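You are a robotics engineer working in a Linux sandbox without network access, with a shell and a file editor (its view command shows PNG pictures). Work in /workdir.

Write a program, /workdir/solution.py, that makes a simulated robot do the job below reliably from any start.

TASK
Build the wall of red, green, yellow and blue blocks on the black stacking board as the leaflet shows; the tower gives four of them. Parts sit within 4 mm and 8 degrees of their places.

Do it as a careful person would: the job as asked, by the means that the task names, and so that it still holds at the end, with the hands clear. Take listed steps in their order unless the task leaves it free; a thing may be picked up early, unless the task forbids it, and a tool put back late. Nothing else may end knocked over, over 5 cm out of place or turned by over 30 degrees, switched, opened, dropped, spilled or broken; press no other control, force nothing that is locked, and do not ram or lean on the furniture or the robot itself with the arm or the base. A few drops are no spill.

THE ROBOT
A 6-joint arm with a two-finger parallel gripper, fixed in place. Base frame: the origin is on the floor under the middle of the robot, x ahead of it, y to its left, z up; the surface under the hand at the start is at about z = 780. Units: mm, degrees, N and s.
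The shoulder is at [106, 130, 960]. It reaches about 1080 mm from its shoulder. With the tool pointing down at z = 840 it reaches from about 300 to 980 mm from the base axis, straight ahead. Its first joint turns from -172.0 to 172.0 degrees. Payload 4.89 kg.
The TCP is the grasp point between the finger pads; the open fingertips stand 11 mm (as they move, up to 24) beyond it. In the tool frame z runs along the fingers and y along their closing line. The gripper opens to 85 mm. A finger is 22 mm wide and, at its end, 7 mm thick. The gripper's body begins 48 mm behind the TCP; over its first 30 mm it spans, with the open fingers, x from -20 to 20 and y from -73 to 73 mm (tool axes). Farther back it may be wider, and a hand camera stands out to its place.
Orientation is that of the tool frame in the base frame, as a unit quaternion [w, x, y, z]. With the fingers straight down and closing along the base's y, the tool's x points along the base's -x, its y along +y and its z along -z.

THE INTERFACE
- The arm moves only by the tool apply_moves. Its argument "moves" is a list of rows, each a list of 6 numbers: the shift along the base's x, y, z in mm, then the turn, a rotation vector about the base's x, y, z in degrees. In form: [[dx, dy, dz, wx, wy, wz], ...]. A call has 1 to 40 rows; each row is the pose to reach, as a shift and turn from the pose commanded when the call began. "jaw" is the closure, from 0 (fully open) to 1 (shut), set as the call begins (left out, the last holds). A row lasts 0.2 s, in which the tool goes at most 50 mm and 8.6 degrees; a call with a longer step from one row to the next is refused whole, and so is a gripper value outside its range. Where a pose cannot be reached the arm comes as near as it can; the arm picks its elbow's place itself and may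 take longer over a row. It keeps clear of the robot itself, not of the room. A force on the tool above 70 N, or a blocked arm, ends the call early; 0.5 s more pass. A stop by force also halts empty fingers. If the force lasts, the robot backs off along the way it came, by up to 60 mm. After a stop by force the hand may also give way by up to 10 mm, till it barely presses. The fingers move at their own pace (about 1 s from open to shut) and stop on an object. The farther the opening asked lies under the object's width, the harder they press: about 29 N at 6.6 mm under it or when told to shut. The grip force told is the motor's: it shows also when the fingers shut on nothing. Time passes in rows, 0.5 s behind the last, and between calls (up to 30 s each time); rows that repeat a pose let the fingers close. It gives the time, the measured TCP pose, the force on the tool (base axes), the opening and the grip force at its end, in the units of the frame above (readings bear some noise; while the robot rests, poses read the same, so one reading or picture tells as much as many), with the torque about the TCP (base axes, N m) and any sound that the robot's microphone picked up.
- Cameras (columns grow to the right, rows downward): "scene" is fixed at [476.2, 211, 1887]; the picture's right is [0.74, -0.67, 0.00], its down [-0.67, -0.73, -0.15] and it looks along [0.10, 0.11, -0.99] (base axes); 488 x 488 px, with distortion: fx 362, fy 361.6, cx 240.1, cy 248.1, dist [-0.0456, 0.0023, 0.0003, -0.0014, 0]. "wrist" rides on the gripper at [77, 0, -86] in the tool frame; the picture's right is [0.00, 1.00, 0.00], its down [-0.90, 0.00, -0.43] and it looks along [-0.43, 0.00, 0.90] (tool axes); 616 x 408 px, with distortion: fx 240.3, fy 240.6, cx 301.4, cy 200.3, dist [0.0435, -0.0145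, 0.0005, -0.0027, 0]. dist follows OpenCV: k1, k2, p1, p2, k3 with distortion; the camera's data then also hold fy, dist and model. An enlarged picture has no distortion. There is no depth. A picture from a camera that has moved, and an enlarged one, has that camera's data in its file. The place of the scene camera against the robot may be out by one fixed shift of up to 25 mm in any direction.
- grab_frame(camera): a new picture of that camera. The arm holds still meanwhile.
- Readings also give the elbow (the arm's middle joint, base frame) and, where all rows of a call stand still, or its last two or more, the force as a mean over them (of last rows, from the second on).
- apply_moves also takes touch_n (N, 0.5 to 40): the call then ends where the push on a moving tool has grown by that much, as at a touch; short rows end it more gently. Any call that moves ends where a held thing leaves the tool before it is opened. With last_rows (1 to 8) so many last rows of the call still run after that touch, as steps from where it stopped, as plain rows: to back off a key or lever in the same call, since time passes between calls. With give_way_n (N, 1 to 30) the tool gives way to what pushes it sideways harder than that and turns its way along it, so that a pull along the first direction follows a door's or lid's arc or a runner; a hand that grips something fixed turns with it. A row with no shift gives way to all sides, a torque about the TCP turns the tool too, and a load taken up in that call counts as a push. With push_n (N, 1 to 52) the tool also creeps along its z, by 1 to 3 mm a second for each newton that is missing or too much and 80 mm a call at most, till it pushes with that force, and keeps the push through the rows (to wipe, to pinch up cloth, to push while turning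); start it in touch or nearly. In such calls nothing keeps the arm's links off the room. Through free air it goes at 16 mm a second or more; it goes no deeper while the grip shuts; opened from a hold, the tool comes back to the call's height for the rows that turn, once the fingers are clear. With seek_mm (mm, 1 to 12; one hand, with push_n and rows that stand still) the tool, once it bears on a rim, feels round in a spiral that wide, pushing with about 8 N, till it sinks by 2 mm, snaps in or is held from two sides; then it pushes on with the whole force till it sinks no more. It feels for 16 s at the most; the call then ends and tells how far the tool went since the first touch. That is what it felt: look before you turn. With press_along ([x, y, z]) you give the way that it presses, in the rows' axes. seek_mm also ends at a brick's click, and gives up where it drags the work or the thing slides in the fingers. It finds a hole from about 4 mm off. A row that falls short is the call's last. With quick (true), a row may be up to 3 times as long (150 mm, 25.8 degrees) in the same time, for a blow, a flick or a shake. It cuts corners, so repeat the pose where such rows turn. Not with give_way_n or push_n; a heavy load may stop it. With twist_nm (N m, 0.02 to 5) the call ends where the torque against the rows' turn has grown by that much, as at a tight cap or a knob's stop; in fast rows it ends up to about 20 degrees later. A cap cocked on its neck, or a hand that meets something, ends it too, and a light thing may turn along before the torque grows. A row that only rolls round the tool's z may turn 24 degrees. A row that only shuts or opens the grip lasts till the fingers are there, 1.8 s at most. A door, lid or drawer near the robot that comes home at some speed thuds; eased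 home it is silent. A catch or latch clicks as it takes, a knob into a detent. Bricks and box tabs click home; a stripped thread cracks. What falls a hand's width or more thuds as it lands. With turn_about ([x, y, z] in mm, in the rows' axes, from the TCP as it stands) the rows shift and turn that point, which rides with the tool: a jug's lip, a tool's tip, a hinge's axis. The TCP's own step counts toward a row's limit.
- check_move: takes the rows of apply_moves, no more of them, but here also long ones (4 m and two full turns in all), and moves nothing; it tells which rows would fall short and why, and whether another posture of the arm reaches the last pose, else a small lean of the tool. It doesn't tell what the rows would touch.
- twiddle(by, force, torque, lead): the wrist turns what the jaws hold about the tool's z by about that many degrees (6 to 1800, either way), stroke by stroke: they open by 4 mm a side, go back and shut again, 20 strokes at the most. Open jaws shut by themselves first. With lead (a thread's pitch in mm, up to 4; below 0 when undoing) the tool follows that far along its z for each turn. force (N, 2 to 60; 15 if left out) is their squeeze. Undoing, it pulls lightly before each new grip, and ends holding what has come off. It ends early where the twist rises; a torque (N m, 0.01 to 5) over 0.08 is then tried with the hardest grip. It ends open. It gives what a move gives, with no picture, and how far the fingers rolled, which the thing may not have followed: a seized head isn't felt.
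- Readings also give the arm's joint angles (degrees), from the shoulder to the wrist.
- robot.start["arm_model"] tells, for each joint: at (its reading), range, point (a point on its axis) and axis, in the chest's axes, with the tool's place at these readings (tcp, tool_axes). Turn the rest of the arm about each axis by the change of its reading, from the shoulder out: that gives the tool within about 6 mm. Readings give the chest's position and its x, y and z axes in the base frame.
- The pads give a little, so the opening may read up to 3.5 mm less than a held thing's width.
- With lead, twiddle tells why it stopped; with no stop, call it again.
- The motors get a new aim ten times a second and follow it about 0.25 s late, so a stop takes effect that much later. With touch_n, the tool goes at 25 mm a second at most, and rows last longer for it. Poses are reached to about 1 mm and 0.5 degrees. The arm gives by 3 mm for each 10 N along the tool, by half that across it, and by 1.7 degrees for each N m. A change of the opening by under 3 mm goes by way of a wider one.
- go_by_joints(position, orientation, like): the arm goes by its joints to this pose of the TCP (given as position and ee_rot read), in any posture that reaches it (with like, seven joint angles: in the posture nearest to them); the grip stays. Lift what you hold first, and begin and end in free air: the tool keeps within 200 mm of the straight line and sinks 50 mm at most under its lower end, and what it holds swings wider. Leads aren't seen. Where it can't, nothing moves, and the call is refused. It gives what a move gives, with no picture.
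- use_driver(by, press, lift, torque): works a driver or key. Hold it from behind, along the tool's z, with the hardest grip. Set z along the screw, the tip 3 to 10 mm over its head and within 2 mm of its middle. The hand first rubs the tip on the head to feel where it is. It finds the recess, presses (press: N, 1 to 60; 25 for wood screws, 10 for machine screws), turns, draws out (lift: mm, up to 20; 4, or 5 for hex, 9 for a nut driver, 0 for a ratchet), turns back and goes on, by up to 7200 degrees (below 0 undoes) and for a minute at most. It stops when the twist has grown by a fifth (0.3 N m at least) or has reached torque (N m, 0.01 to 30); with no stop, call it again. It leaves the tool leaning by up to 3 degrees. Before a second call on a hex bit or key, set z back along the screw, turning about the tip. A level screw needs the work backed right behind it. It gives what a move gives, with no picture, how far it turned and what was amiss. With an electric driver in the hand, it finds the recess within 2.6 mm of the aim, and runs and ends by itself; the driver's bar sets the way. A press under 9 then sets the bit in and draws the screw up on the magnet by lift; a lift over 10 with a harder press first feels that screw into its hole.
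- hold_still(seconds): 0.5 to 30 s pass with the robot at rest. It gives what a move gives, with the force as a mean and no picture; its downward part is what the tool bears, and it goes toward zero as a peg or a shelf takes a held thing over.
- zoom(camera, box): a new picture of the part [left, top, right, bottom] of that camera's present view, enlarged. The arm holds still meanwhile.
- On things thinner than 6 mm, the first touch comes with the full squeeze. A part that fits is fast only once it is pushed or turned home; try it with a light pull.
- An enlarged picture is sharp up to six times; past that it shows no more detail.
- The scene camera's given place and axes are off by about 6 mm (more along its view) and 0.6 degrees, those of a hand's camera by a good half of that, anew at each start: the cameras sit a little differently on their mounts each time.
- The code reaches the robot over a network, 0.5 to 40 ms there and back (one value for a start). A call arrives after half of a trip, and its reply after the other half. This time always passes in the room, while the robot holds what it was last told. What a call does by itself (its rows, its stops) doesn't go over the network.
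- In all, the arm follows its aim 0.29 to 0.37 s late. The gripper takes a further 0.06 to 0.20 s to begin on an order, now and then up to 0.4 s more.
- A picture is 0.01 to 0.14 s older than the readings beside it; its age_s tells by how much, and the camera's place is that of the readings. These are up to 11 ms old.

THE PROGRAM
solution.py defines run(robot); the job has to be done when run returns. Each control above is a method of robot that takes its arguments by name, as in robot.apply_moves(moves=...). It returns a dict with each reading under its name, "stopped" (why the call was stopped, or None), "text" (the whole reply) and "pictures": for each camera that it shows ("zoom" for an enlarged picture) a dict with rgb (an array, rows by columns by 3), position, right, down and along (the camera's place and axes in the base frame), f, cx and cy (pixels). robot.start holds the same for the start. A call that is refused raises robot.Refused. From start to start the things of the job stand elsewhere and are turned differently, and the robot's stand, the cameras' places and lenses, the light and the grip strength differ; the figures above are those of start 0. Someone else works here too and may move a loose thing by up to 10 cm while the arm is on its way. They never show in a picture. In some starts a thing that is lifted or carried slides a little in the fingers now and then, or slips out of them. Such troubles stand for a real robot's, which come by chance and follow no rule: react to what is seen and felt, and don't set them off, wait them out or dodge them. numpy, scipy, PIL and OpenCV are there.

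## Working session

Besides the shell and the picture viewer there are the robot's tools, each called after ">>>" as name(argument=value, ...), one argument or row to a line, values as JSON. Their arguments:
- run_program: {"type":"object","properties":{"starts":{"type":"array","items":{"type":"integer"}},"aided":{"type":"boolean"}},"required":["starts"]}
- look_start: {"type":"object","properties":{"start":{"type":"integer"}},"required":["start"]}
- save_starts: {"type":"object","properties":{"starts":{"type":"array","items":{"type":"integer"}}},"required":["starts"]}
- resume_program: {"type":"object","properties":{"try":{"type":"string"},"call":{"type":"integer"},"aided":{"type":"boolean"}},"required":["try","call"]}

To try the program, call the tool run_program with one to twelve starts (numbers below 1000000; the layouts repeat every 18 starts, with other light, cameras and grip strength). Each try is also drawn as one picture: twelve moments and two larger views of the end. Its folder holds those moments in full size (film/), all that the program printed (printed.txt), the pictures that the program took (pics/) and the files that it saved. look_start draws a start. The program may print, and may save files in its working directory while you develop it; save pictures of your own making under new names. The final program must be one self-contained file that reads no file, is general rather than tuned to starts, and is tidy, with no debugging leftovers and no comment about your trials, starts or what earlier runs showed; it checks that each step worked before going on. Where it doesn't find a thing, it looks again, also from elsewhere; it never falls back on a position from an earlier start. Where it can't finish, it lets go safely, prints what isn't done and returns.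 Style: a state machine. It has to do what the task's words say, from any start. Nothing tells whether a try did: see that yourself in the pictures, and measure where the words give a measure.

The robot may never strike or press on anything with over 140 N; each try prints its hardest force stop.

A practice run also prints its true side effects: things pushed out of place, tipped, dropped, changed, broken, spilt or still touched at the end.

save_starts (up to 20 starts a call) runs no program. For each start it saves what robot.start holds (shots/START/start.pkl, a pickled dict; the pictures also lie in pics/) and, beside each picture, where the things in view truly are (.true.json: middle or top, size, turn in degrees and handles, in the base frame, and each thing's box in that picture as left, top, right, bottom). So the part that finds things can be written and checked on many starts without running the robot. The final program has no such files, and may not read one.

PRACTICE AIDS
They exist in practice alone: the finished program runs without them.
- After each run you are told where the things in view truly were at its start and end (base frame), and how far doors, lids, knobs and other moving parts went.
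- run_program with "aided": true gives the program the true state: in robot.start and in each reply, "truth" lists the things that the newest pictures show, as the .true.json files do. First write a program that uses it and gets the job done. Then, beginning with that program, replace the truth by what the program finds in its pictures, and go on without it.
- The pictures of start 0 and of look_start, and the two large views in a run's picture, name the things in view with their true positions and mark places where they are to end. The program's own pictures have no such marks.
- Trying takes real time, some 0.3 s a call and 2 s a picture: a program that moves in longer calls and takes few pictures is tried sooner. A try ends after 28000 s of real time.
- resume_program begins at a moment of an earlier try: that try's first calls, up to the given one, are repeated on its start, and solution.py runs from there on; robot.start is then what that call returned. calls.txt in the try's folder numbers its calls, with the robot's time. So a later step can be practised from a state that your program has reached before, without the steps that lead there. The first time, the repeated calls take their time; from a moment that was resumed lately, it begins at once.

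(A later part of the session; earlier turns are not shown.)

View /workdir/tmp/sheet0.png

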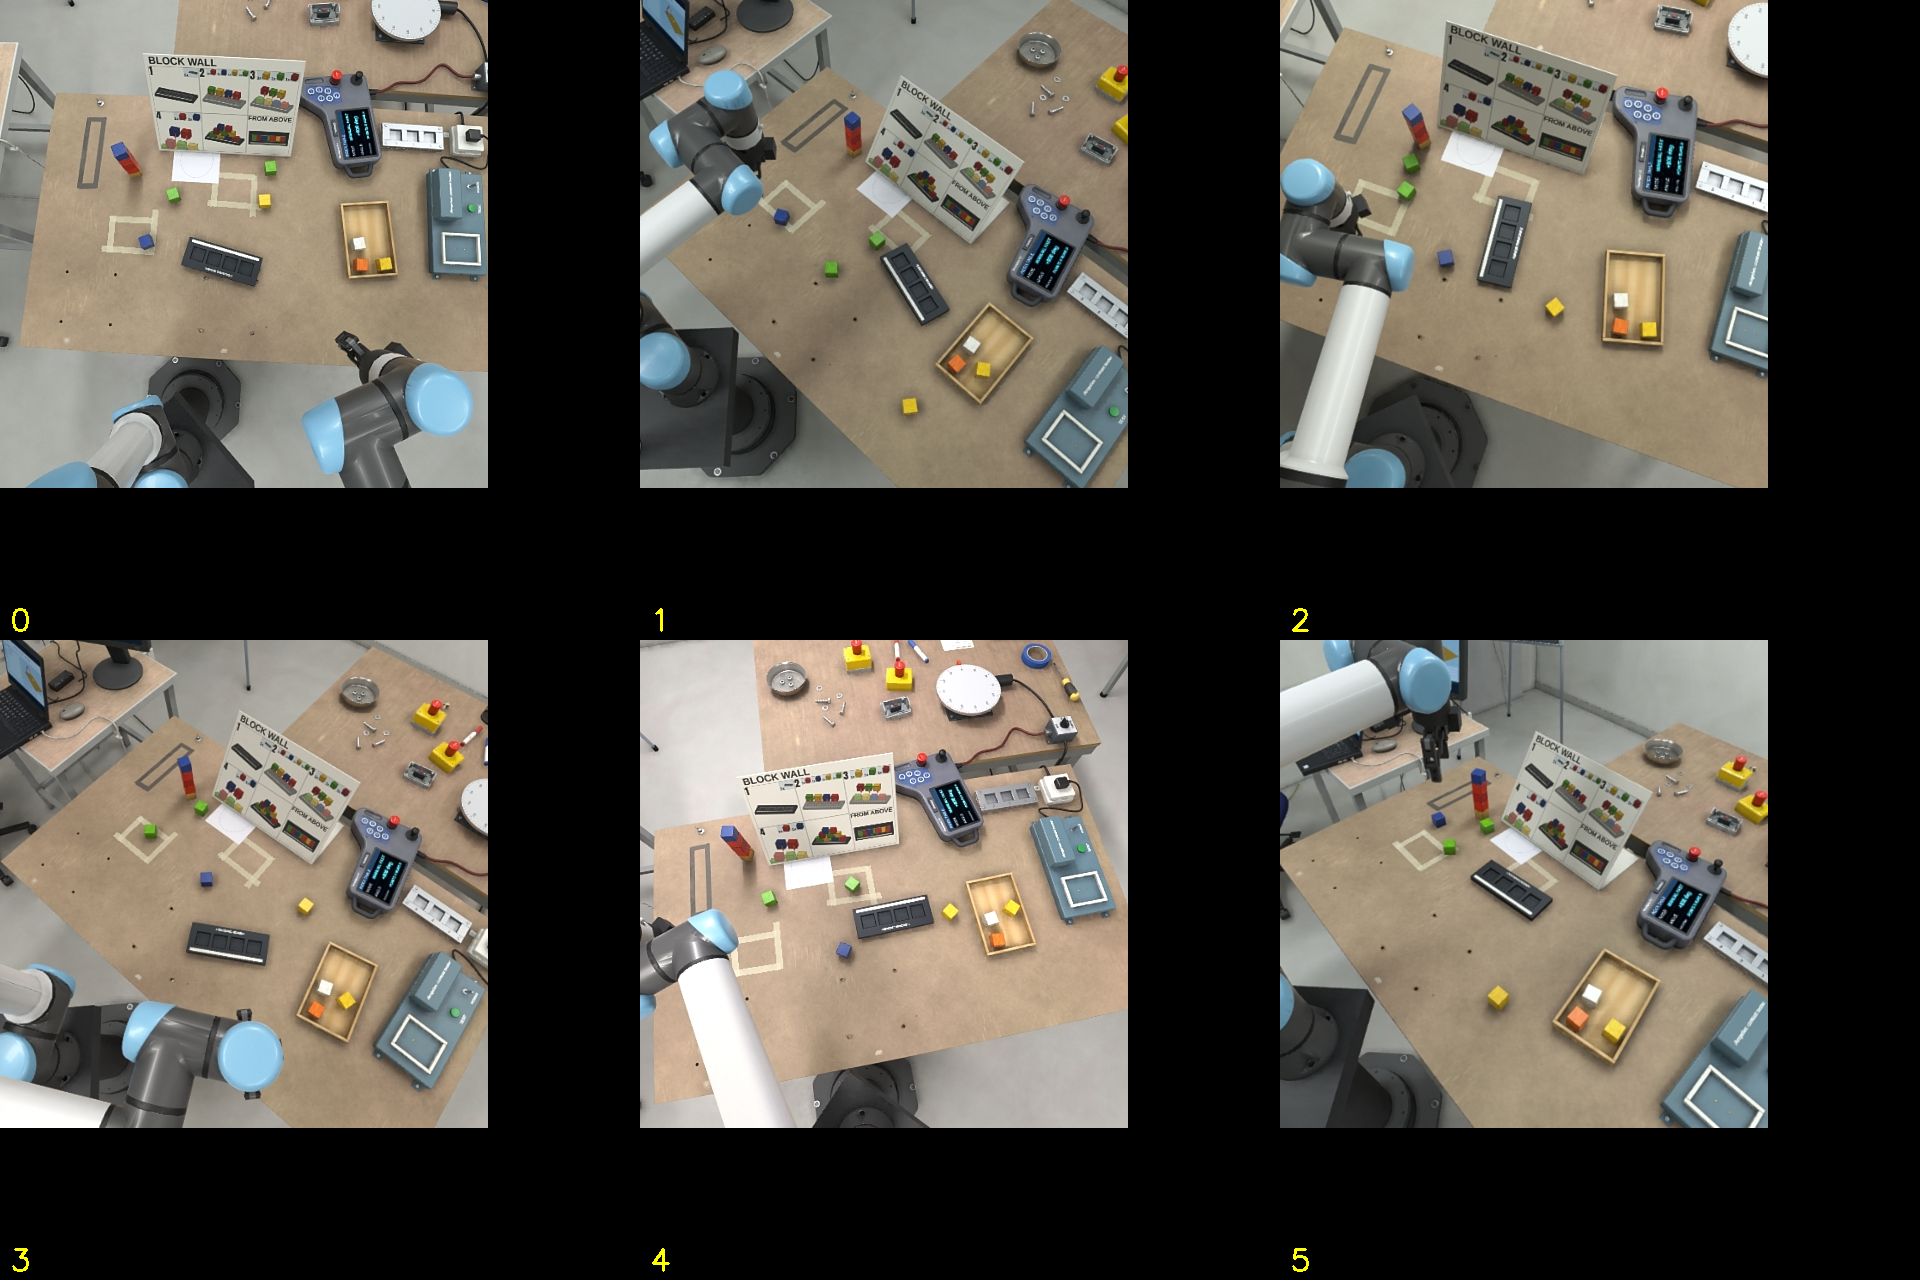

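View /workdir/tmp/sheet1.png

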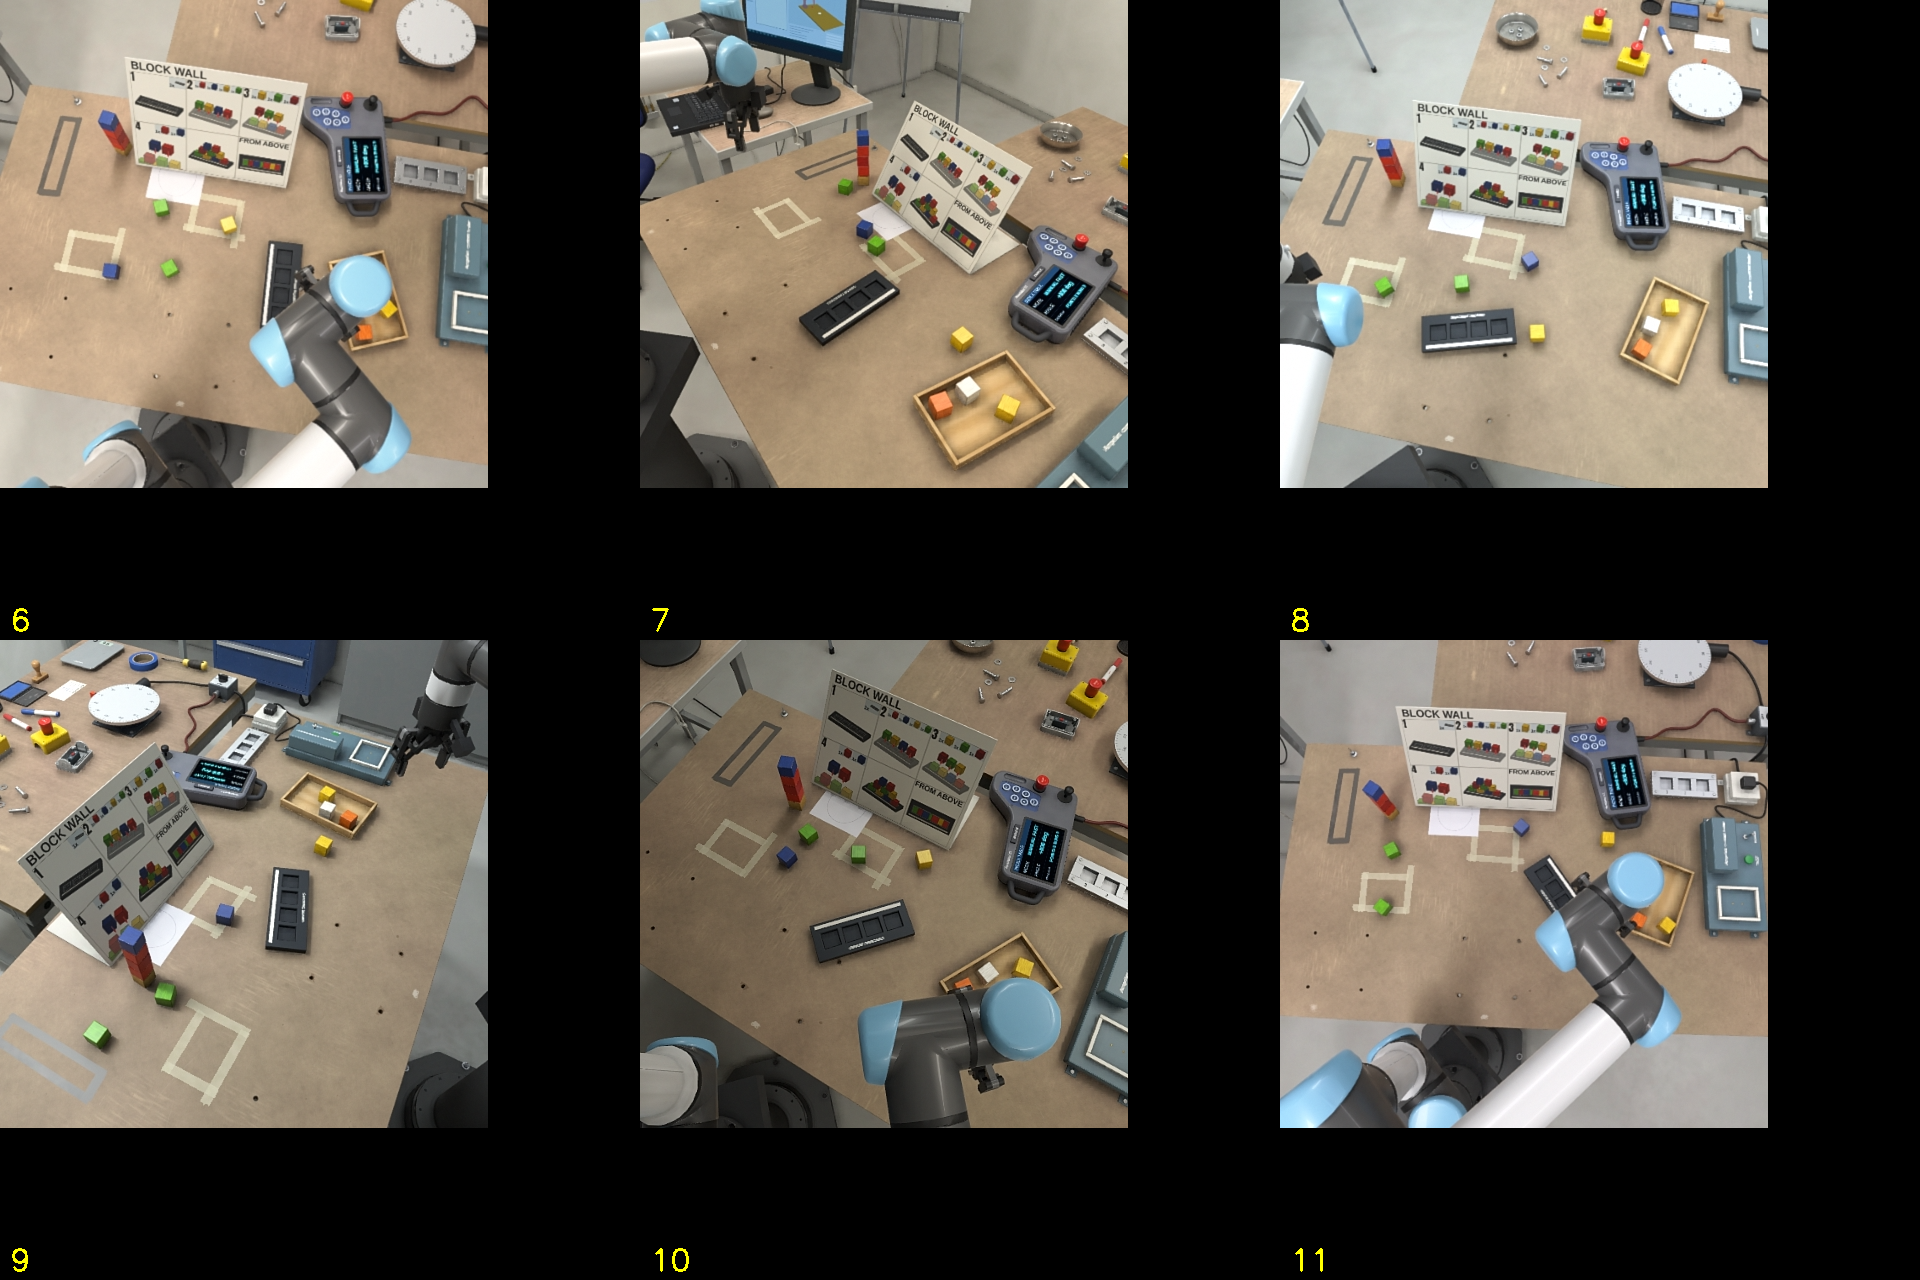

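View /workdir/tmp/sheet2.png

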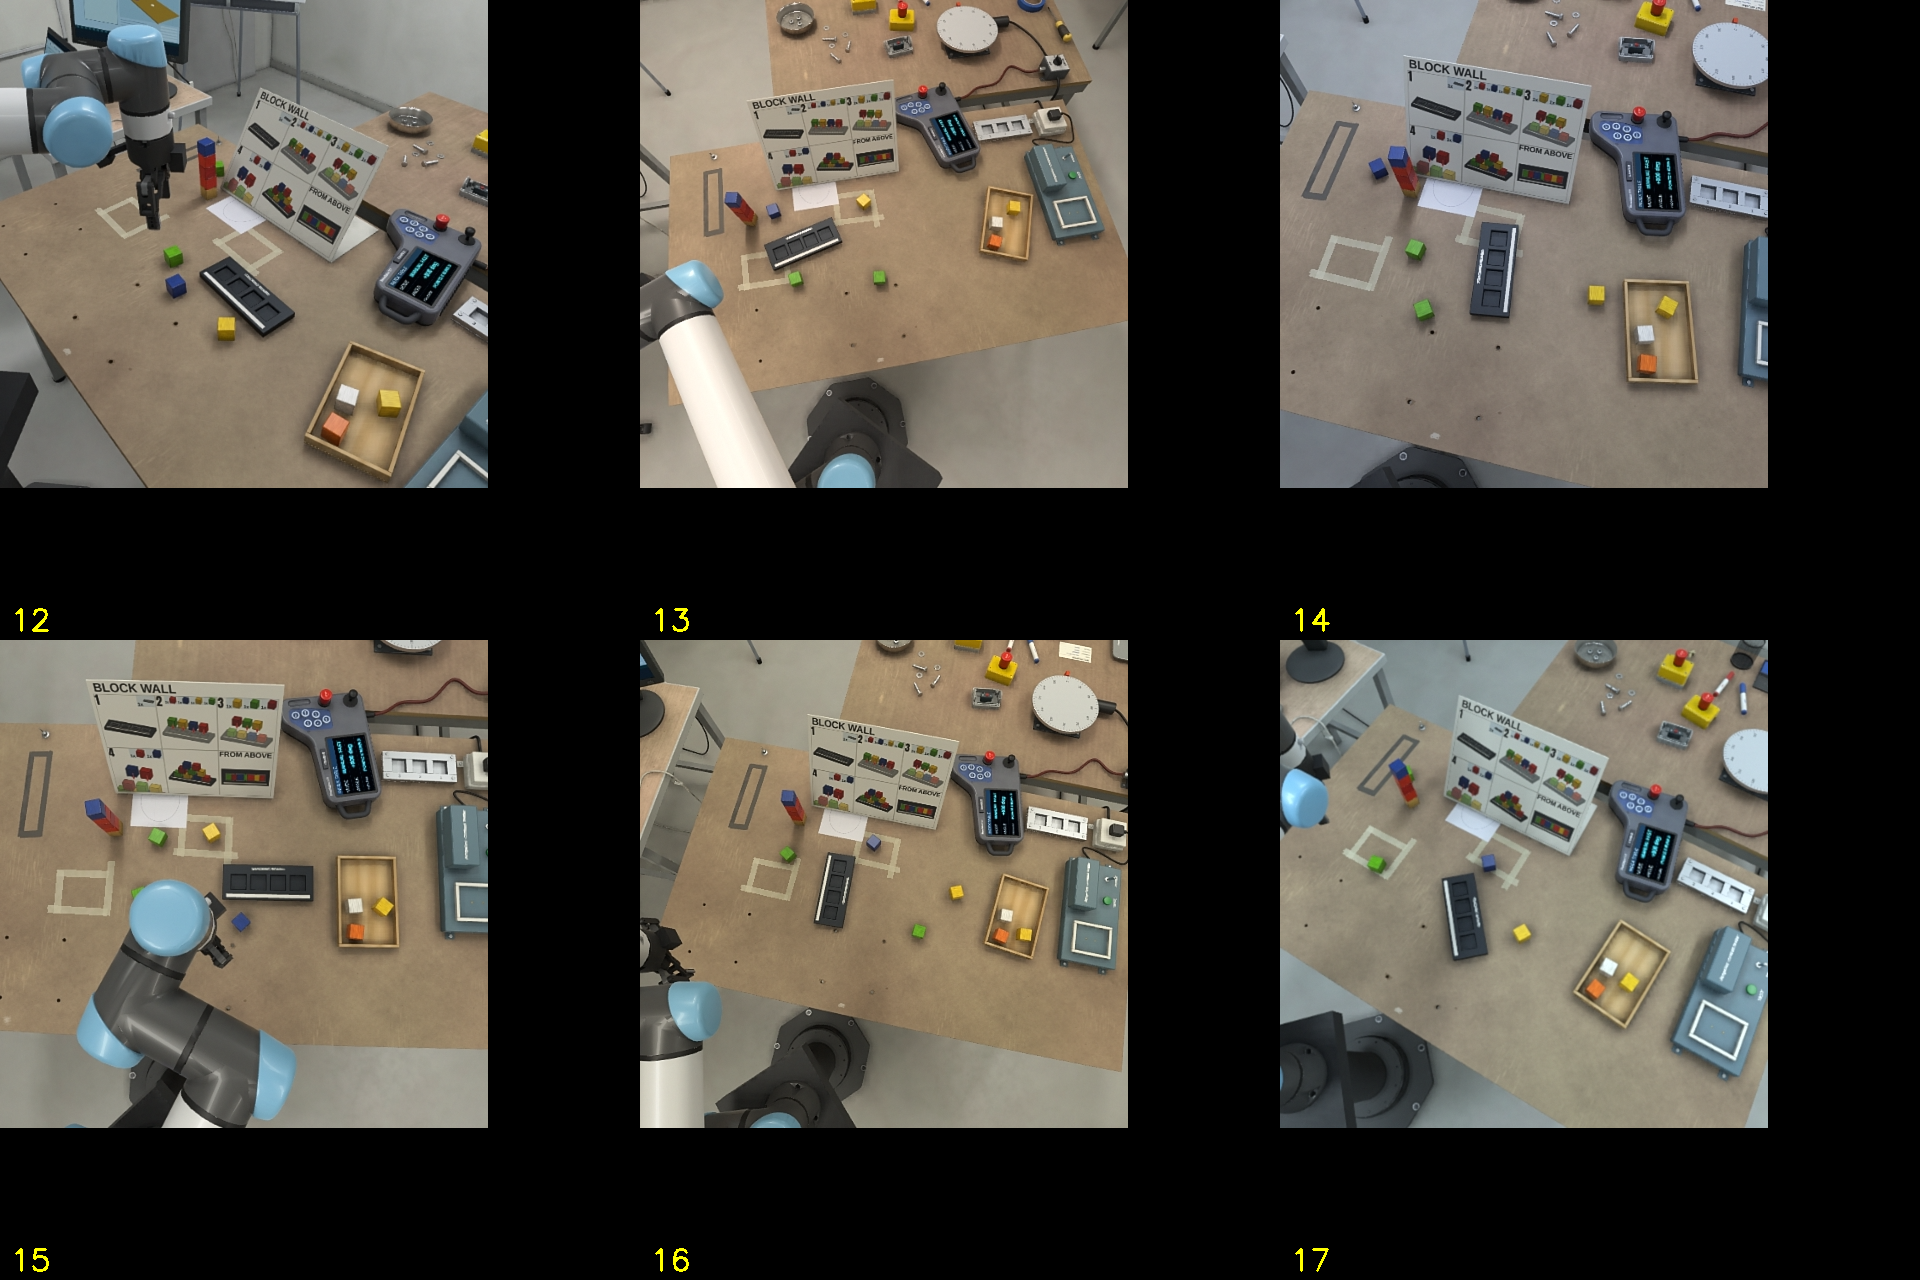

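```bash
cd /workdir; cat > solution.py <<'E'
import numpy as np, cv2, pickle
def proj(c,P):
    d=np.asarray(P,float)-c['position']
    z=d@c['along']
    return c['cx']+c['f']*(d@c['right'])/z, c['cy']+c['f']*(d@c['down'])/z
def run(robot):
    print([k for k in dir(robot) if not k.startswith('_')])
    c=robot.start['pictures']['scene']
    u,v=proj(c,[720,650,900])
    h=c['f']*0.27
    r=robot.zoom(camera='scene',box=[int(u-h),int(max(0,v-h)),int(u+h),int(v+h)])
    z=r['pictures']['zoom']
    print({k:(v if k!='rgb' else v.shape) for k,v in z.items()})
    print(r['text'], r.keys())
    for t in robot.start['truth'] if isinstance(robot.start['truth'],list) else robot.start['truth'].items():
        print(t)
E
```

```text
(no output)
```

>>> run_program(
  starts=[0,15,8],
  aided=true,
)

```text
start 0: the program ran to its end; ended at 0 s after 1 calls; force stops 0; side effects: none; picture: runs/003_start0/film.png
truly, at the start (base frame, mm): stacking board middle [521.0, 329.0, 789.0], turned 122.0 degrees; green wooden block middle [546.0, 582.0, 797.0], turned 66.0 degrees; yellow wooden block middle [876.0, -3.0, 802.0], turned 56.0 degrees; blue wooden block middle [507.0, 726.0, 937.0], turned 70.0 degrees; red wooden block middle [507.0, 726.0, 902.0], turned 65.0 degrees; red wooden block middle [507.0, 726.0, 867.0], turned 63.0 degrees; green wooden block middle [827.0, 447.0, 797.0], turned -36.0 degrees; yellow wooden block middle [741.0, 381.0, 797.0], turned -39.0 degrees; blue wooden block middle [390.0, 524.0, 797.0], turned -111.0 degrees; red wooden block middle [507.0, 727.0, 832.0], turned 66.0 degrees; orange wooden block middle [822.0, 42.0, 802.0], turned 45.0 degrees
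truly, at the end (base frame, mm): stacking board middle [521.0, 329.0, 789.0], turned 122.0 degrees; green wooden block middle [546.0, 582.0, 797.0], turned 66.0 degrees; yellow wooden block middle [876.0, -3.0, 802.0], turned 56.0 degrees; blue wooden block middle [507.0, 726.0, 937.0], turned 70.0 degrees; red wooden block middle [507.0, 726.0, 902.0], turned 65.0 degrees; red wooden block middle [507.0, 726.0, 867.0], turned 63.0 degrees; green wooden block middle [827.0, 447.0, 797.0], turned -36.0 degrees; yellow wooden block middle [741.0, 381.0, 797.0], turned -39.0 degrees; blue wooden block middle [390.0, 524.0, 797.0], turned -111.0 degrees; red wooden block middle [507.0, 727.0, 832.0], turned 66.0 degrees; orange wooden block middle [822.0, 42.0, 802.0], turned 45.0 degrees
['Refused', 'start']
{'position': array([ 476.2,  211. , 1887. ]), 'right': array([ 0.7396, -0.6731,  0.    ]), 'down': array([-0.665 , -0.7306, -0.1549]), 'along': array([ 0.1043,  0.1146, -0.9879]), 'f': 878.6, 'cx': 343.2, 'cy': 527.0, 'age_s': 0.075, 'rgb': (488, 488, 3)}
2.43 times; it has an f, cx and cy of its own dict_keys(['stopped', 'text', '2.43 times; it has an f, cx and cy of its own', 'truth', 'pictures'])
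{'name': 'stacking board', 'centre': [521.0, 329.0, 789.0], 'size': [230.0, 90.0, 18.0], 'yaw': 122.0, 'tilt': 0, 'foot_top_z': [780.0, 798.0]}
{'name': 'green wooden block', 'centre': [546.0, 582.0, 797.0], 'size': [35.0, 35.0, 35.0], 'yaw': 66.0, 'tilt': 0, 'foot_top_z': [780.0, 815.0]}
{'name': 'yellow wooden block', 'centre': [876.0, -3.0, 802.0], 'size': [35.0, 35.0, 35.0], 'yaw': 56.0, 'tilt': 0, 'foot_top_z': [785.0, 820.0]}
{'name': 'blue wooden block', 'centre': [507.0, 726.0, 937.0], 'size': [35.0, 35.0, 35.0], 'yaw': 70.0, 'tilt': 0, 'foot_top_z': [920.0, 955.0]}
{'name': 'red wooden block', 'centre': [507.0, 726.0, 902.0], 'size': [35.0, 35.0, 35.0], 'yaw': 65.0, 'tilt': 0, 'foot_top_z': [885.0, 920.0]}
{'name': 'red wooden block', 'centre': [507.0, 726.0, 867.0], 'size': [35.0, 35.0, 35.0], 'yaw': 63.0, 'tilt': 0, 'foot_top_z': [850.0, 885.0]}
{'name': 'green wooden block', 'centre': [827.0, 447.0, 797.0], 'size': [35.0, 35.0, 35.0], 'yaw': -36.0, 'tilt': 0, 'foot_top_z': [780.0, 815.0]}
{'name': 'yellow wooden block', 'centre': [741.0, 381.0, 797.0], 'size': [35.0, 35.0, 35.0], 'yaw': -39.0, 'tilt': 0, 'foot_top_z': [780.0, 815.0]}
{'name': 'blue wooden block', 'centre': [390.0, 524.0, 797.0], 'size': [35.0, 35.0, 35.0], 'yaw': -111.0, 'tilt': 0, 'foot_top_z': [780.0, 815.0]}
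{'name': 'red wooden block', 'centre': [507.0, 727.0, 832.0], 'size': [35.0, 35.0, 35.0], 'yaw': 66.0, 'tilt': 0, 'foot_top_z': [815.0, 850.0]}
{'name': 'orange wooden block', 'centre': [822.0, 42.0, 802.0], 'size': [35.0, 35.0, 35.0], 'yaw': 45.0, 'tilt': 0, 'foot_top_z': [785.0, 820.0]}

start 15: the program ran to its end; ended at 0 s after 1 calls; force stops 0; side effects: none; picture: runs/003_start15/film.png
truly, at the start (base frame, mm): stacking board middle [697.0, 306.0, 789.0], turned -44.0 degrees; green wooden block middle [570.0, 584.0, 797.0], turned 20.0 degrees; yellow wooden block middle [862.0, 65.0, 802.0], turned -83.0 degrees; blue wooden block middle [504.0, 681.0, 937.0], turned 58.0 degrees; red wooden block middle [504.0, 681.0, 902.0], turned 53.0 degrees; red wooden block middle [504.0, 681.0, 867.0], turned 51.0 degrees; green wooden block middle [439.0, 499.0, 797.0], turned -114.0 degrees; yellow wooden block middle [678.0, 498.0, 797.0], turned -102.0 degrees; blue wooden block middle [578.0, 279.0, 797.0], turned 91.0 degrees; red wooden block middle [504.0, 682.0, 832.0], turned 54.0 degrees
truly, at the end (base frame, mm): stacking board middle [697.0, 306.0, 789.0], turned -44.0 degrees; green wooden block middle [570.0, 584.0, 797.0], turned 20.0 degrees; yellow wooden block middle [862.0, 65.0, 802.0], turned -83.0 degrees; blue wooden block middle [504.0, 681.0, 937.0], turned 58.0 degrees; red wooden block middle [504.0, 681.0, 902.0], turned 53.0 degrees; red wooden block middle [504.0, 681.0, 867.0], turned 51.0 degrees; green wooden block middle [439.0, 499.0, 797.0], turned -114.0 degrees; yellow wooden block middle [678.0, 498.0, 797.0], turned -102.0 degrees; blue wooden block middle [578.0, 279.0, 797.0],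 turned 91.0 degrees; red wooden block middle [504.0, 682.0, 832.0], turned 54.0 degrees
['Refused', 'start']
{'position': array([ 516.2,  218.1, 1826.5]), 'right': array([ 0.7347, -0.6784,  0.    ]), 'down': array([-0.6697, -0.7253, -0.1597]), 'along': array([ 0.1083,  0.1173, -0.9872]), 'f': 880.0, 'cx': 374.9, 'cy': 520.4, 'age_s': 0.075, 'rgb': (488, 488, 3)}
2.15 times; it has an f, cx and cy of its own dict_keys(['stopped', 'text', '2.15 times; it has an f, cx and cy of its own', 'truth', 'pictures'])
{'name': 'stacking board', 'centre': [697.0, 306.0, 789.0], 'size': [230.0, 90.0, 18.0], 'yaw': -44.0, 'tilt': 0, 'foot_top_z': [780.0, 798.0]}
{'name': 'green wooden block', 'centre': [570.0, 584.0, 797.0], 'size': [35.0, 35.0, 35.0], 'yaw': 20.0, 'tilt': 0, 'foot_top_z': [780.0, 815.0]}
{'name': 'yellow wooden block', 'centre': [862.0, 65.0, 802.0], 'size': [35.0, 35.0, 35.0], 'yaw': -83.0, 'tilt': 0, 'foot_top_z': [785.0, 820.0]}
{'name': 'blue wooden block', 'centre': [504.0, 681.0, 937.0], 'size': [35.0, 35.0, 35.0], 'yaw': 58.0, 'tilt': 0, 'foot_top_z': [920.0, 955.0]}
{'name': 'red wooden block', 'centre': [504.0, 681.0, 902.0], 'size': [35.0, 35.0, 35.0], 'yaw': 53.0, 'tilt': 0, 'foot_top_z': [885.0, 920.0]}
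{'name': 'red wooden block', 'centre': [504.0, 681.0, 867.0], 'size': [35.0, 35.0, 35.0], 'yaw': 51.0, 'tilt': 0, 'foot_top_z': [850.0, 885.0]}
{'name': 'green wooden block', 'centre': [439.0, 499.0, 797.0], 'size': [35.0, 35.0, 35.0], 'yaw': -114.0, 'tilt': 0, 'foot_top_z': [780.0, 815.0]}
{'name': 'yellow wooden block', 'centre': [678.0, 498.0, 797.0], 'size': [35.0, 35.0, 35.0], 'yaw': -102.0, 'tilt': 0, 'foot_top_z': [780.0, 815.0]}
{'name': 'blue wooden block', 'centre': [578.0, 279.0, 797.0], 'size': [35.0, 35.0, 35.0], 'yaw': 91.0, 'tilt': 0, 'foot_top_z': [780.0, 815.0]}
{'name': 'red wooden block', 'centre': [504.0, 682.0, 832.0], 'size': [35.0, 35.0, 35.0], 'yaw': 54.0, 'tilt': 0, 'foot_top_z': [815.0, 850.0]}

start 8: the program ran to its end; ended at 0 s after 1 calls; force stops 0; side effects: none; picture: runs/003_start8/film.png
truly, at the start (base frame, mm): stacking board middle [411.0, 280.0, 789.0], turned -29.0 degrees; green wooden block middle [290.0, 496.0, 797.0], turned 0.0 degrees; yellow wooden block middle [858.0, 42.0, 802.0], turned 52.0 degrees; blue wooden block middle [472.0, 779.0, 937.0], turned 58.0 degrees; red wooden block middle [472.0, 780.0, 902.0], turned 53.0 degrees; red wooden block middle [472.0, 779.0, 867.0], turned 51.0 degrees; green wooden block middle [460.0, 392.0, 797.0], turned 63.0 degrees; yellow wooden block middle [545.0, 178.0, 797.0], turned 148.0 degrees; blue wooden block middle [641.0, 347.0, 797.0], turned 178.0 degrees; red wooden block middle [472.0, 780.0, 832.0], turned 54.0 degrees
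truly, at the end (base frame, mm): stacking board middle [411.0, 280.0, 789.0], turned -29.0 degrees; green wooden block middle [290.0, 496.0, 797.0], turned 0.0 degrees; yellow wooden block middle [858.0, 42.0, 802.0], turned 52.0 degrees; blue wooden block middle [472.0, 779.0, 937.0], turned 58.0 degrees; red wooden block middle [472.0, 780.0, 902.0], turned 53.0 degrees; red wooden block middle [472.0, 779.0, 867.0], turned 51.0 degrees; green wooden block middle [460.0, 392.0, 797.0], turned 63.0 degrees; yellow wooden block middle [545.0, 178.0, 797.0], turned 148.0 degrees; blue wooden block middle [641.0, 347.0, 797.0], turned 178.0 degrees; red wooden block middle [472.0, 780.0, 832.0], turned 54.0 degrees
['Refused', 'start']
{'position': array([ 336.5,  -52.6, 1876.3]), 'right': array([ 0.8304, -0.5572,  0.    ]), 'down': array([-0.4987, -0.7432, -0.446 ]), 'along': array([ 0.2485,  0.3703, -0.895 ]), 'f': 889.2, 'cx': 298.6, 'cy': 449.9, 'age_s': 0.112, 'rgb': (488, 488, 3)}
2.00 times; it has an f, cx and cy of its own dict_keys(['stopped', 'text', '2.00 times; it has an f, cx and cy of its own', 'truth', 'pictures'])
{'name': 'stacking board', 'centre': [411.0, 280.0, 789.0], 'size': [230.0, 90.0, 18.0], 'yaw': -29.0, 'tilt': 0, 'foot_top_z': [780.0, 798.0]}
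{'name': 'green wooden block', 'centre': [290.0, 496.0, 797.0], 'size': [35.0, 35.0, 35.0], 'yaw': 0.0, 'tilt': 0, 'foot_top_z': [780.0, 815.0]}
{'name': 'yellow wooden block', 'centre': [858.0, 42.0, 802.0], 'size': [35.0, 35.0, 35.0], 'yaw': 52.0, 'tilt': 0, 'foot_top_z': [785.0, 820.0]}
{'name': 'blue wooden block', 'centre': [472.0, 779.0, 937.0], 'size': [35.0, 35.0, 35.0], 'yaw': 58.0, 'tilt': 0, 'foot_top_z': [920.0, 955.0]}
{'name': 'red wooden block', 'centre': [472.0, 780.0, 902.0], 'size': [35.0, 35.0, 35.0], 'yaw': 53.0, 'tilt': 0, 'foot_top_z': [885.0, 920.0]}
{'name': 'red wooden block', 'centre': [472.0, 779.0, 867.0], 'size': [35.0, 35.0, 35.0], 'yaw': 51.0, 'tilt': 0, 'foot_top_z': [850.0, 885.0]}
{'name': 'green wooden block', 'centre': [460.0, 392.0, 797.0], 'size': [35.0, 35.0, 35.0], 'yaw': 63.0, 'tilt': 0, 'foot_top_z': [780.0, 815.0]}
{'name': 'yellow wooden block', 'centre': [545.0, 178.0, 797.0], 'size': [35.0, 35.0, 35.0], 'yaw': 148.0, 'tilt': 0, 'foot_top_z': [780.0, 815.0]}
{'name': 'blue wooden block', 'centre': [641.0, 347.0, 797.0], 'size': [35.0, 35.0, 35.0], 'yaw': 178.0, 'tilt': 0, 'foot_top_z': [780.0, 815.0]}
{'name': 'red wooden block', 'centre': [472.0, 780.0, 832.0], 'size': [35.0, 35.0, 35.0], 'yaw': 54.0, 'tilt': 0, 'foot_top_z': [815.0, 850.0]}
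```

```bash
cd /workdir; ls -R runs/003_start0; python3 -c "
from PIL import Image
import glob
ims=[Image.open(glob.glob(f'runs/003_start{s}/pics/*zoom*.png')[0]).resize((800,800),Image.LANCZOS) for s in (0,15)]
o=Image.new('RGB',(1600,800))
for i,m in enumerate(ims): o.paste(m,(800*i,0))
o.save('tmp/a.png')"
```

```text
runs/003_start0:
calls.txt
film
film.png
pics
printed.txt
solution.py

runs/003_start0/film:
00_0s.png
01_0s.png
02_0s.png
03_0s.png
04_0s.png
05_0s.png
06_0s.png
07_0s.png
08_0s.png
09_0s.png
10_0s.png
11_0s.png

runs/003_start0/pics:
000_scene.json
000_scene.png
000_wrist.json
000_wrist.png
001_zoom.json
001_zoom.png
```

View /workdir/tmp/a.png

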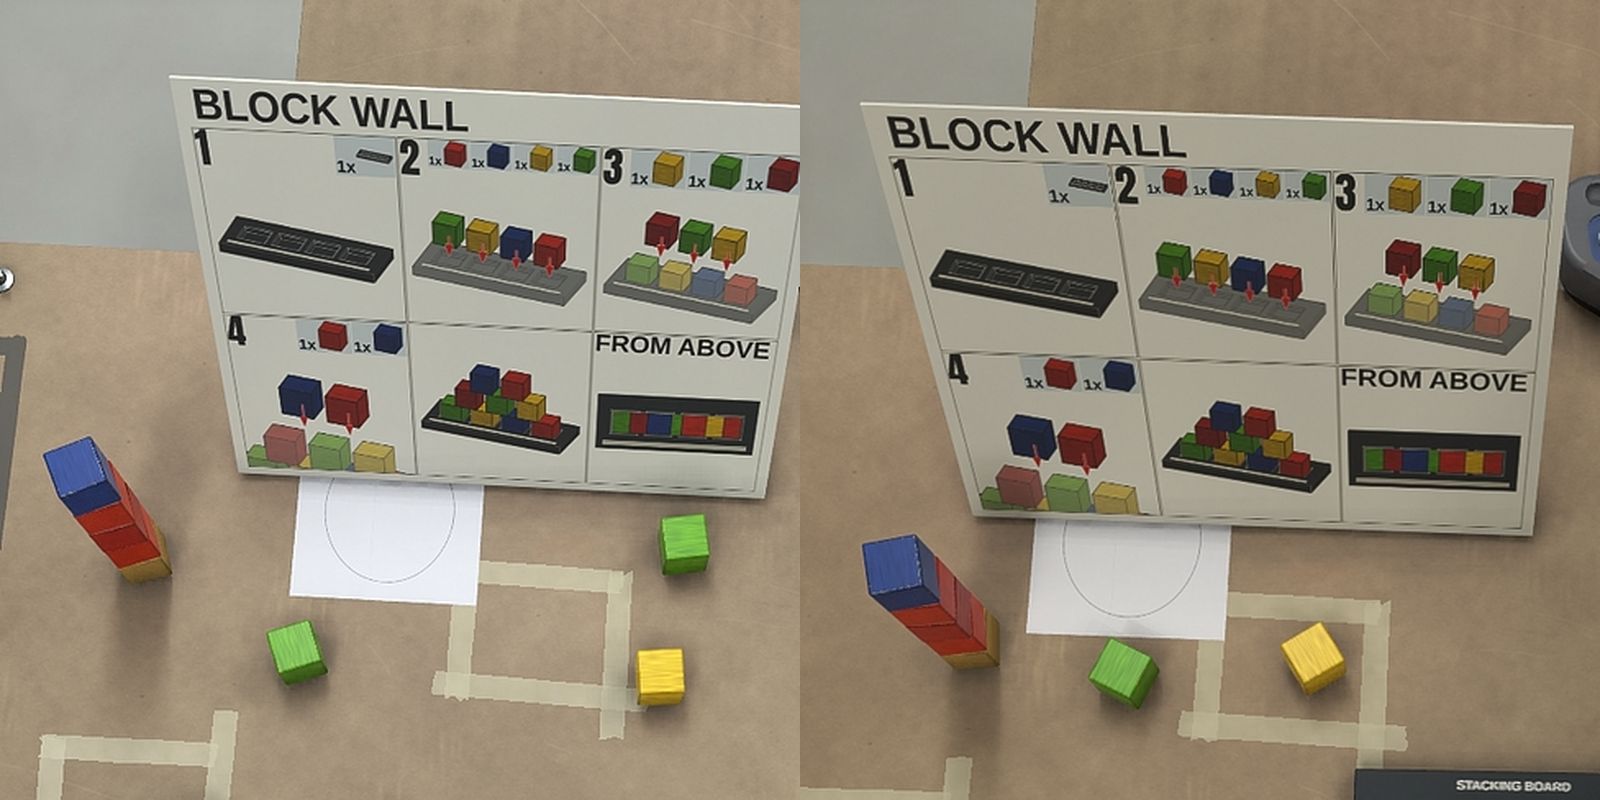

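View /workdir/runs/003_start0/film.png

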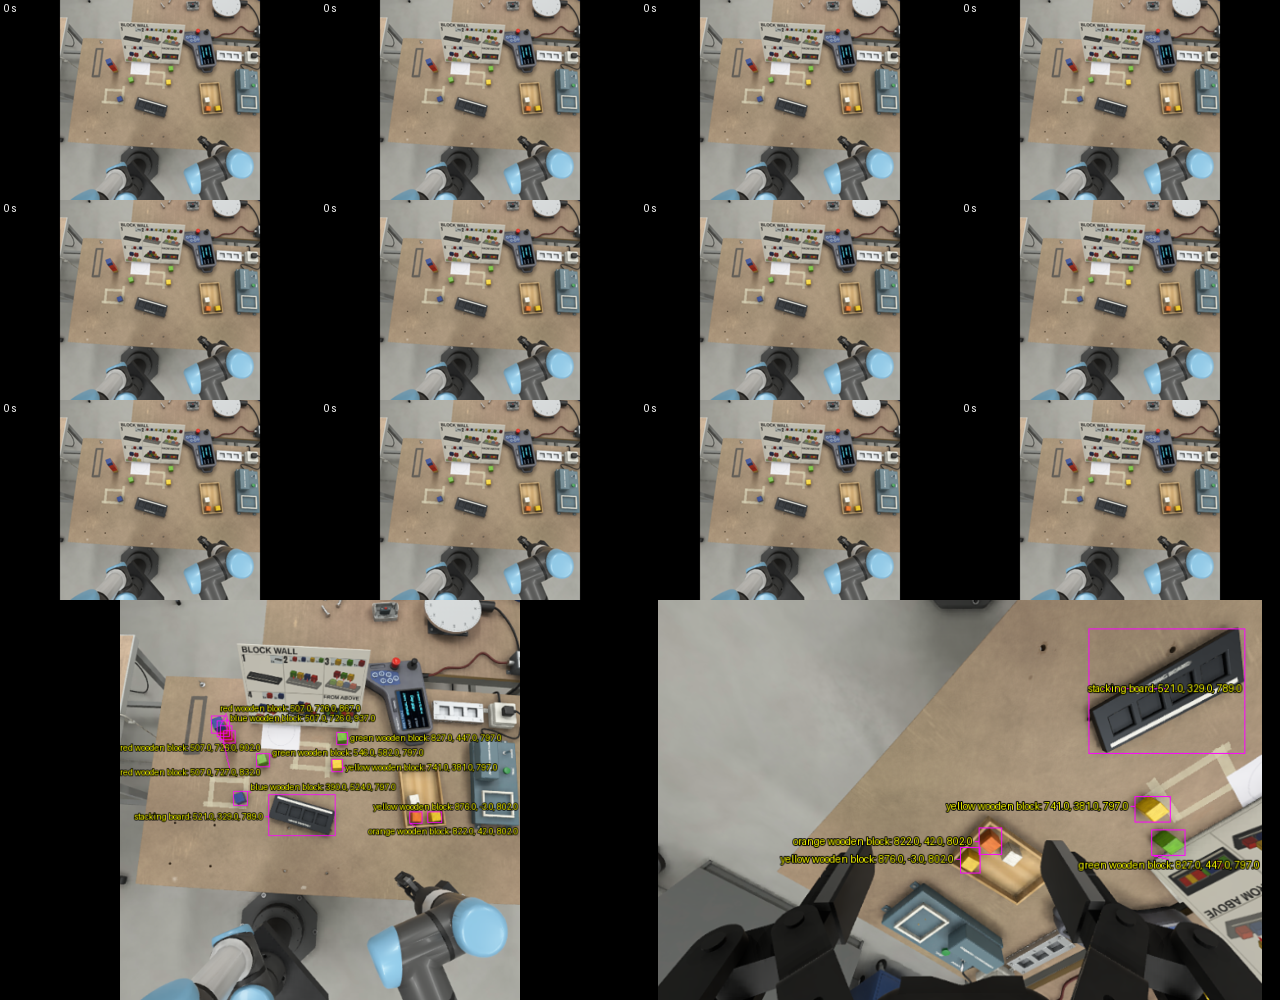

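```bash
cd /workdir; cat > solution.py <<'E'
import numpy as np, cv2, pickle, time
from scipy.spatial.transform import Rotation as Rot
def proj(c,P):
    d=np.asarray(P,float)-c['position']
    z=d@c['along']
    return c['cx']+c['f']*(d@c['right'])/z, c['cy']+c['f']*(d@c['down'])/z
def down(yaw):
    return Rot.from_euler('z',yaw,degrees=True)*Rot.from_quat([0,1,0,0])
class A:
    def __init__(s,robot):
        s.r=robot; s.p=np.array(robot.start['position']); s.yaw=0; s.log=[]
    def go(s,p,yaw,**k):
        d=np.array(p,float)-s.p; dy=yaw-s.yaw
        n=int(max(np.linalg.norm(d)/45,abs(dy)/8,1))+1
        rows=[[*(d*(i+1)/n),0,0,dy*(i+1)/n] for i in range(n)]
        rows=[[float(x) for x in r] for r in rows]
        t=time.time()
        r=s.r.apply_moves(moves=rows+[rows[-1]],**k)
        s.p=np.array(p,float); s.yaw=yaw
        s.log.append(r)
        return r
def run(robot):
    a=A(robot)
    c=robot.start['pictures']['scene']
    for P,h in (([735,655,900],0.2),):
        u,v=proj(c,P)
        h=c['f']*h
        a.log.append(robot.zoom(camera='scene',box=[int(u-h),int(max(0,v-h)),int(u+h),int(v+h)]))
    b=[t for t in robot.start['truth'] if t['name']=='stacking board'][0]
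    y=(b['yaw']+90)%180-90
    x0,y0=b['centre'][:2]
    r=a.go([x0,y0,1050],y)
    print(r['text'],r.keys(),r['pictures'].keys())
    a.log.append(robot.grab_frame(camera='wrist'))
    for yy in (y,y+90 if y<0 else y-90):
      for z in (950,870):
        r=a.go([x0,y0,z],yy); print(r['position'],r['ee_rot'],r['time'])
        a.log.append(robot.grab_frame(camera='wrist'))
        a.log.append(robot.zoom(camera='wrist',box=[147,60,455,264]))
    for j in (0.25,0.4,0.6,1):
        r=a.go([x0,y0,950],yy,jaw=j); r=a.go([x0,y0,950],yy); print(j,r['gripper_width'],r['grip_force'],r['time'])
        a.log.append(robot.grab_frame(camera='wrist'))
    print(a.log[-1]['text'],a.log[-1].keys())
    pickle.dump(a.log,open('log.pkl','wb'))
E
```

```text
(no output)
```

>>> run_program(
  starts=[10],
  aided=true,
)

```text
start 10: the program ran to its end; ended at 22 s after 27 calls; force stops 0; side effects: none; picture: runs/004_start10/film.png
truly, at the start (base frame, mm): stacking board middle [451.0, 378.0, 789.0], turned -178.0 degrees; green wooden block middle [382.0, 661.0, 797.0], turned -62.0 degrees; yellow wooden block middle [776.0, 194.0, 802.0], turned -130.0 degrees; blue wooden block middle [373.0, 769.0, 937.0], turned 65.0 degrees; red wooden block middle [373.0, 770.0, 902.0], turned 60.0 degrees; red wooden block middle [373.0, 769.0, 867.0], turned 58.0 degrees; green wooden block middle [491.0, 571.0, 797.0], turned -106.0 degrees; yellow wooden block middle [645.0, 516.0, 797.0], turned -93.0 degrees; blue wooden block middle [317.0, 610.0, 797.0], turned 34.0 degrees; red wooden block middle [373.0, 770.0, 832.0], turned 61.0 degrees; orange wooden block middle [633.0, 186.0, 802.0], turned 8.0 degrees; white wooden block middle [694.0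, 204.0, 802.0], turned 20.0 degrees; block tray middle [717.0, 173.0, 793.0], turned 15.0 degrees
truly, at the end (base frame, mm): stacking board middle [451.0, 378.0, 789.0], turned -178.0 degrees; green wooden block middle [382.0, 661.0, 797.0], turned -62.0 degrees; yellow wooden block middle [776.0, 194.0, 802.0], turned -130.0 degrees; blue wooden block middle [373.0, 769.0, 937.0], turned 65.0 degrees; red wooden block middle [373.0, 770.0, 902.0], turned 60.0 degrees; red wooden block middle [373.0, 769.0, 867.0], turned 58.0 degrees; yellow wooden block middle [645.0, 516.0, 797.0], turned -93.0 degrees; blue wooden block middle [317.0, 610.0, 797.0], turned 34.0 degrees; red wooden block middle [373.0, 770.0, 832.0], turned 61.0 degrees; orange wooden block middle [633.0, 186.0, 802.0], turned 8.0 degrees; white wooden block middle [694.0, 204.0, 802.0], turned 20.0 degrees; block tray middle [717.0, 173.0, 793.0], turned 15.0 degrees; target sheet middle [501.0, 735.0, 780.0]; block wall leaflet middle [637.0, 746.0, 913.0], turned -45.0 degrees; plain wooden block middle [373.0, 770.0, 797.0], turned 57.0 degrees
time: 2.6
position: [451.7, 378.3, 1052.9]
ee_rot: [0.001, -0.017, 1.0, 0.0]
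contact_force: [0.1, -0.6, 0.8]
ft_torque: [0.01, -0.01, 0.0]
gripper_width: 85.2
grip_force: 0.0
joint angles: [29.8, 6.1, 0.0, 96.8, 103.0, 90.0, 27.9]
elbow: [97.2, 30.5, 1383.8]
joints allow a turn about the tool's z of: [140.0, -200.0]
chest position: [-0.1, 0.0, 959.9]
chest axes: [[1.0, 0.0001, 0.0], [-0.0001, 1.0, 0.0], [0.0, 0.0, 1.0]] dict_keys(['stopped', 'text', 'time', 'position', 'ee_rot', 'contact_force', 'ft_torque', 'gripper_width', 'grip_force', 'joint angles', 'elbow', "joints allow a turn about the tool's z of", 'chest position', 'chest axes', 'truth', 'pictures']) dict_keys([])
[452.2, 377.5, 948.9] [0.001, -0.017, 1.0, 0.0] 4.1
[452.8, 378.3, 871.0] [0.001, -0.017, 1.0, 0.0] 5.5
[451.0, 378.1, 948.4] [0.001, 0.695, 0.719, 0.002] 8.9
[453.9, 378.6, 866.5] [0.0, 0.694, 0.72, 0.0] 10.2
0.25 64.4 0.1 12.9
0.4 51.3 0.1 16.0
0.6 34.4 0.0 19.2
1 0.1 18.2 22.5
taken dict_keys(['stopped', 'text', 'taken', 'truth', 'pictures'])
```

```bash
cd /workdir; ls runs/004_start10 runs/004_start10/pics | head -60; cat runs/004_start10/calls.txt | cut -c1-200 | head -12; python3 -c "
from PIL import Image
import glob
f=sorted(glob.glob('runs/004_start10/pics/*.png'))[3:]
print(f)
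ims=[Image.open(x) for x in f]
o=Image.new('RGB',(616*3,408*4))
for i,m in enumerate(ims[1:13]): o.paste(m,(616*(i%3),408*(i//3)))
o.save('tmp/a.png')
Image.open(sorted(glob.glob('runs/004_start10/pics/*.png'))[2]).resize((976,976),Image.LANCZOS).save('tmp/b.png')"
```

```text
runs/004_start10:
calls.txt
film
film.png
log.pkl
pics
printed.txt
solution.py

runs/004_start10/pics:
000_scene.json
000_scene.png
000_wrist.json
000_wrist.png
001_zoom.json
001_zoom.png
003_wrist.json
003_wrist.png
005_wrist.json
005_wrist.png
006_zoom.json
006_zoom.png
009_wrist.json
009_wrist.png
010_zoom.json
010_zoom.png
012_wrist.json
012_wrist.png
013_zoom.json
013_zoom.png
015_wrist.json
015_wrist.png
016_zoom.json
016_zoom.png
020_wrist.json
020_wrist.png
023_wrist.json
023_wrist.png
027_wrist.json
027_wrist.png
030_wrist.json
030_wrist.png
1 0.1 s zoom
2 2.6 s apply_moves
3 2.6 s grab_frame
4 4.1 s apply_moves
5 4.1 s grab_frame
6 4.2 s zoom
7 5.5 s apply_moves
8 5.5 s grab_frame
9 5.5 s zoom
10 8.9 s apply_moves
11 8.9 s grab_frame
12 8.9 s zoom
['runs/004_start10/pics/003_wrist.png', 'runs/004_start10/pics/005_wrist.png', 'runs/004_start10/pics/006_zoom.png', 'runs/004_start10/pics/009_wrist.png', 'runs/004_start10/pics/010_zoom.png', 'runs/004_start10/pics/012_wrist.png', 'runs/004_start10/pics/013_zoom.png', 'runs/004_start10/pics/015_wrist.png', 'runs/004_start10/pics/016_zoom.png', 'runs/004_start10/pics/020_wrist.png', 'runs/004_start10/pics/023_wrist.png', 'runs/004_start10/pics/027_wrist.png', 'runs/004_start10/pics/030_wrist.png']
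```

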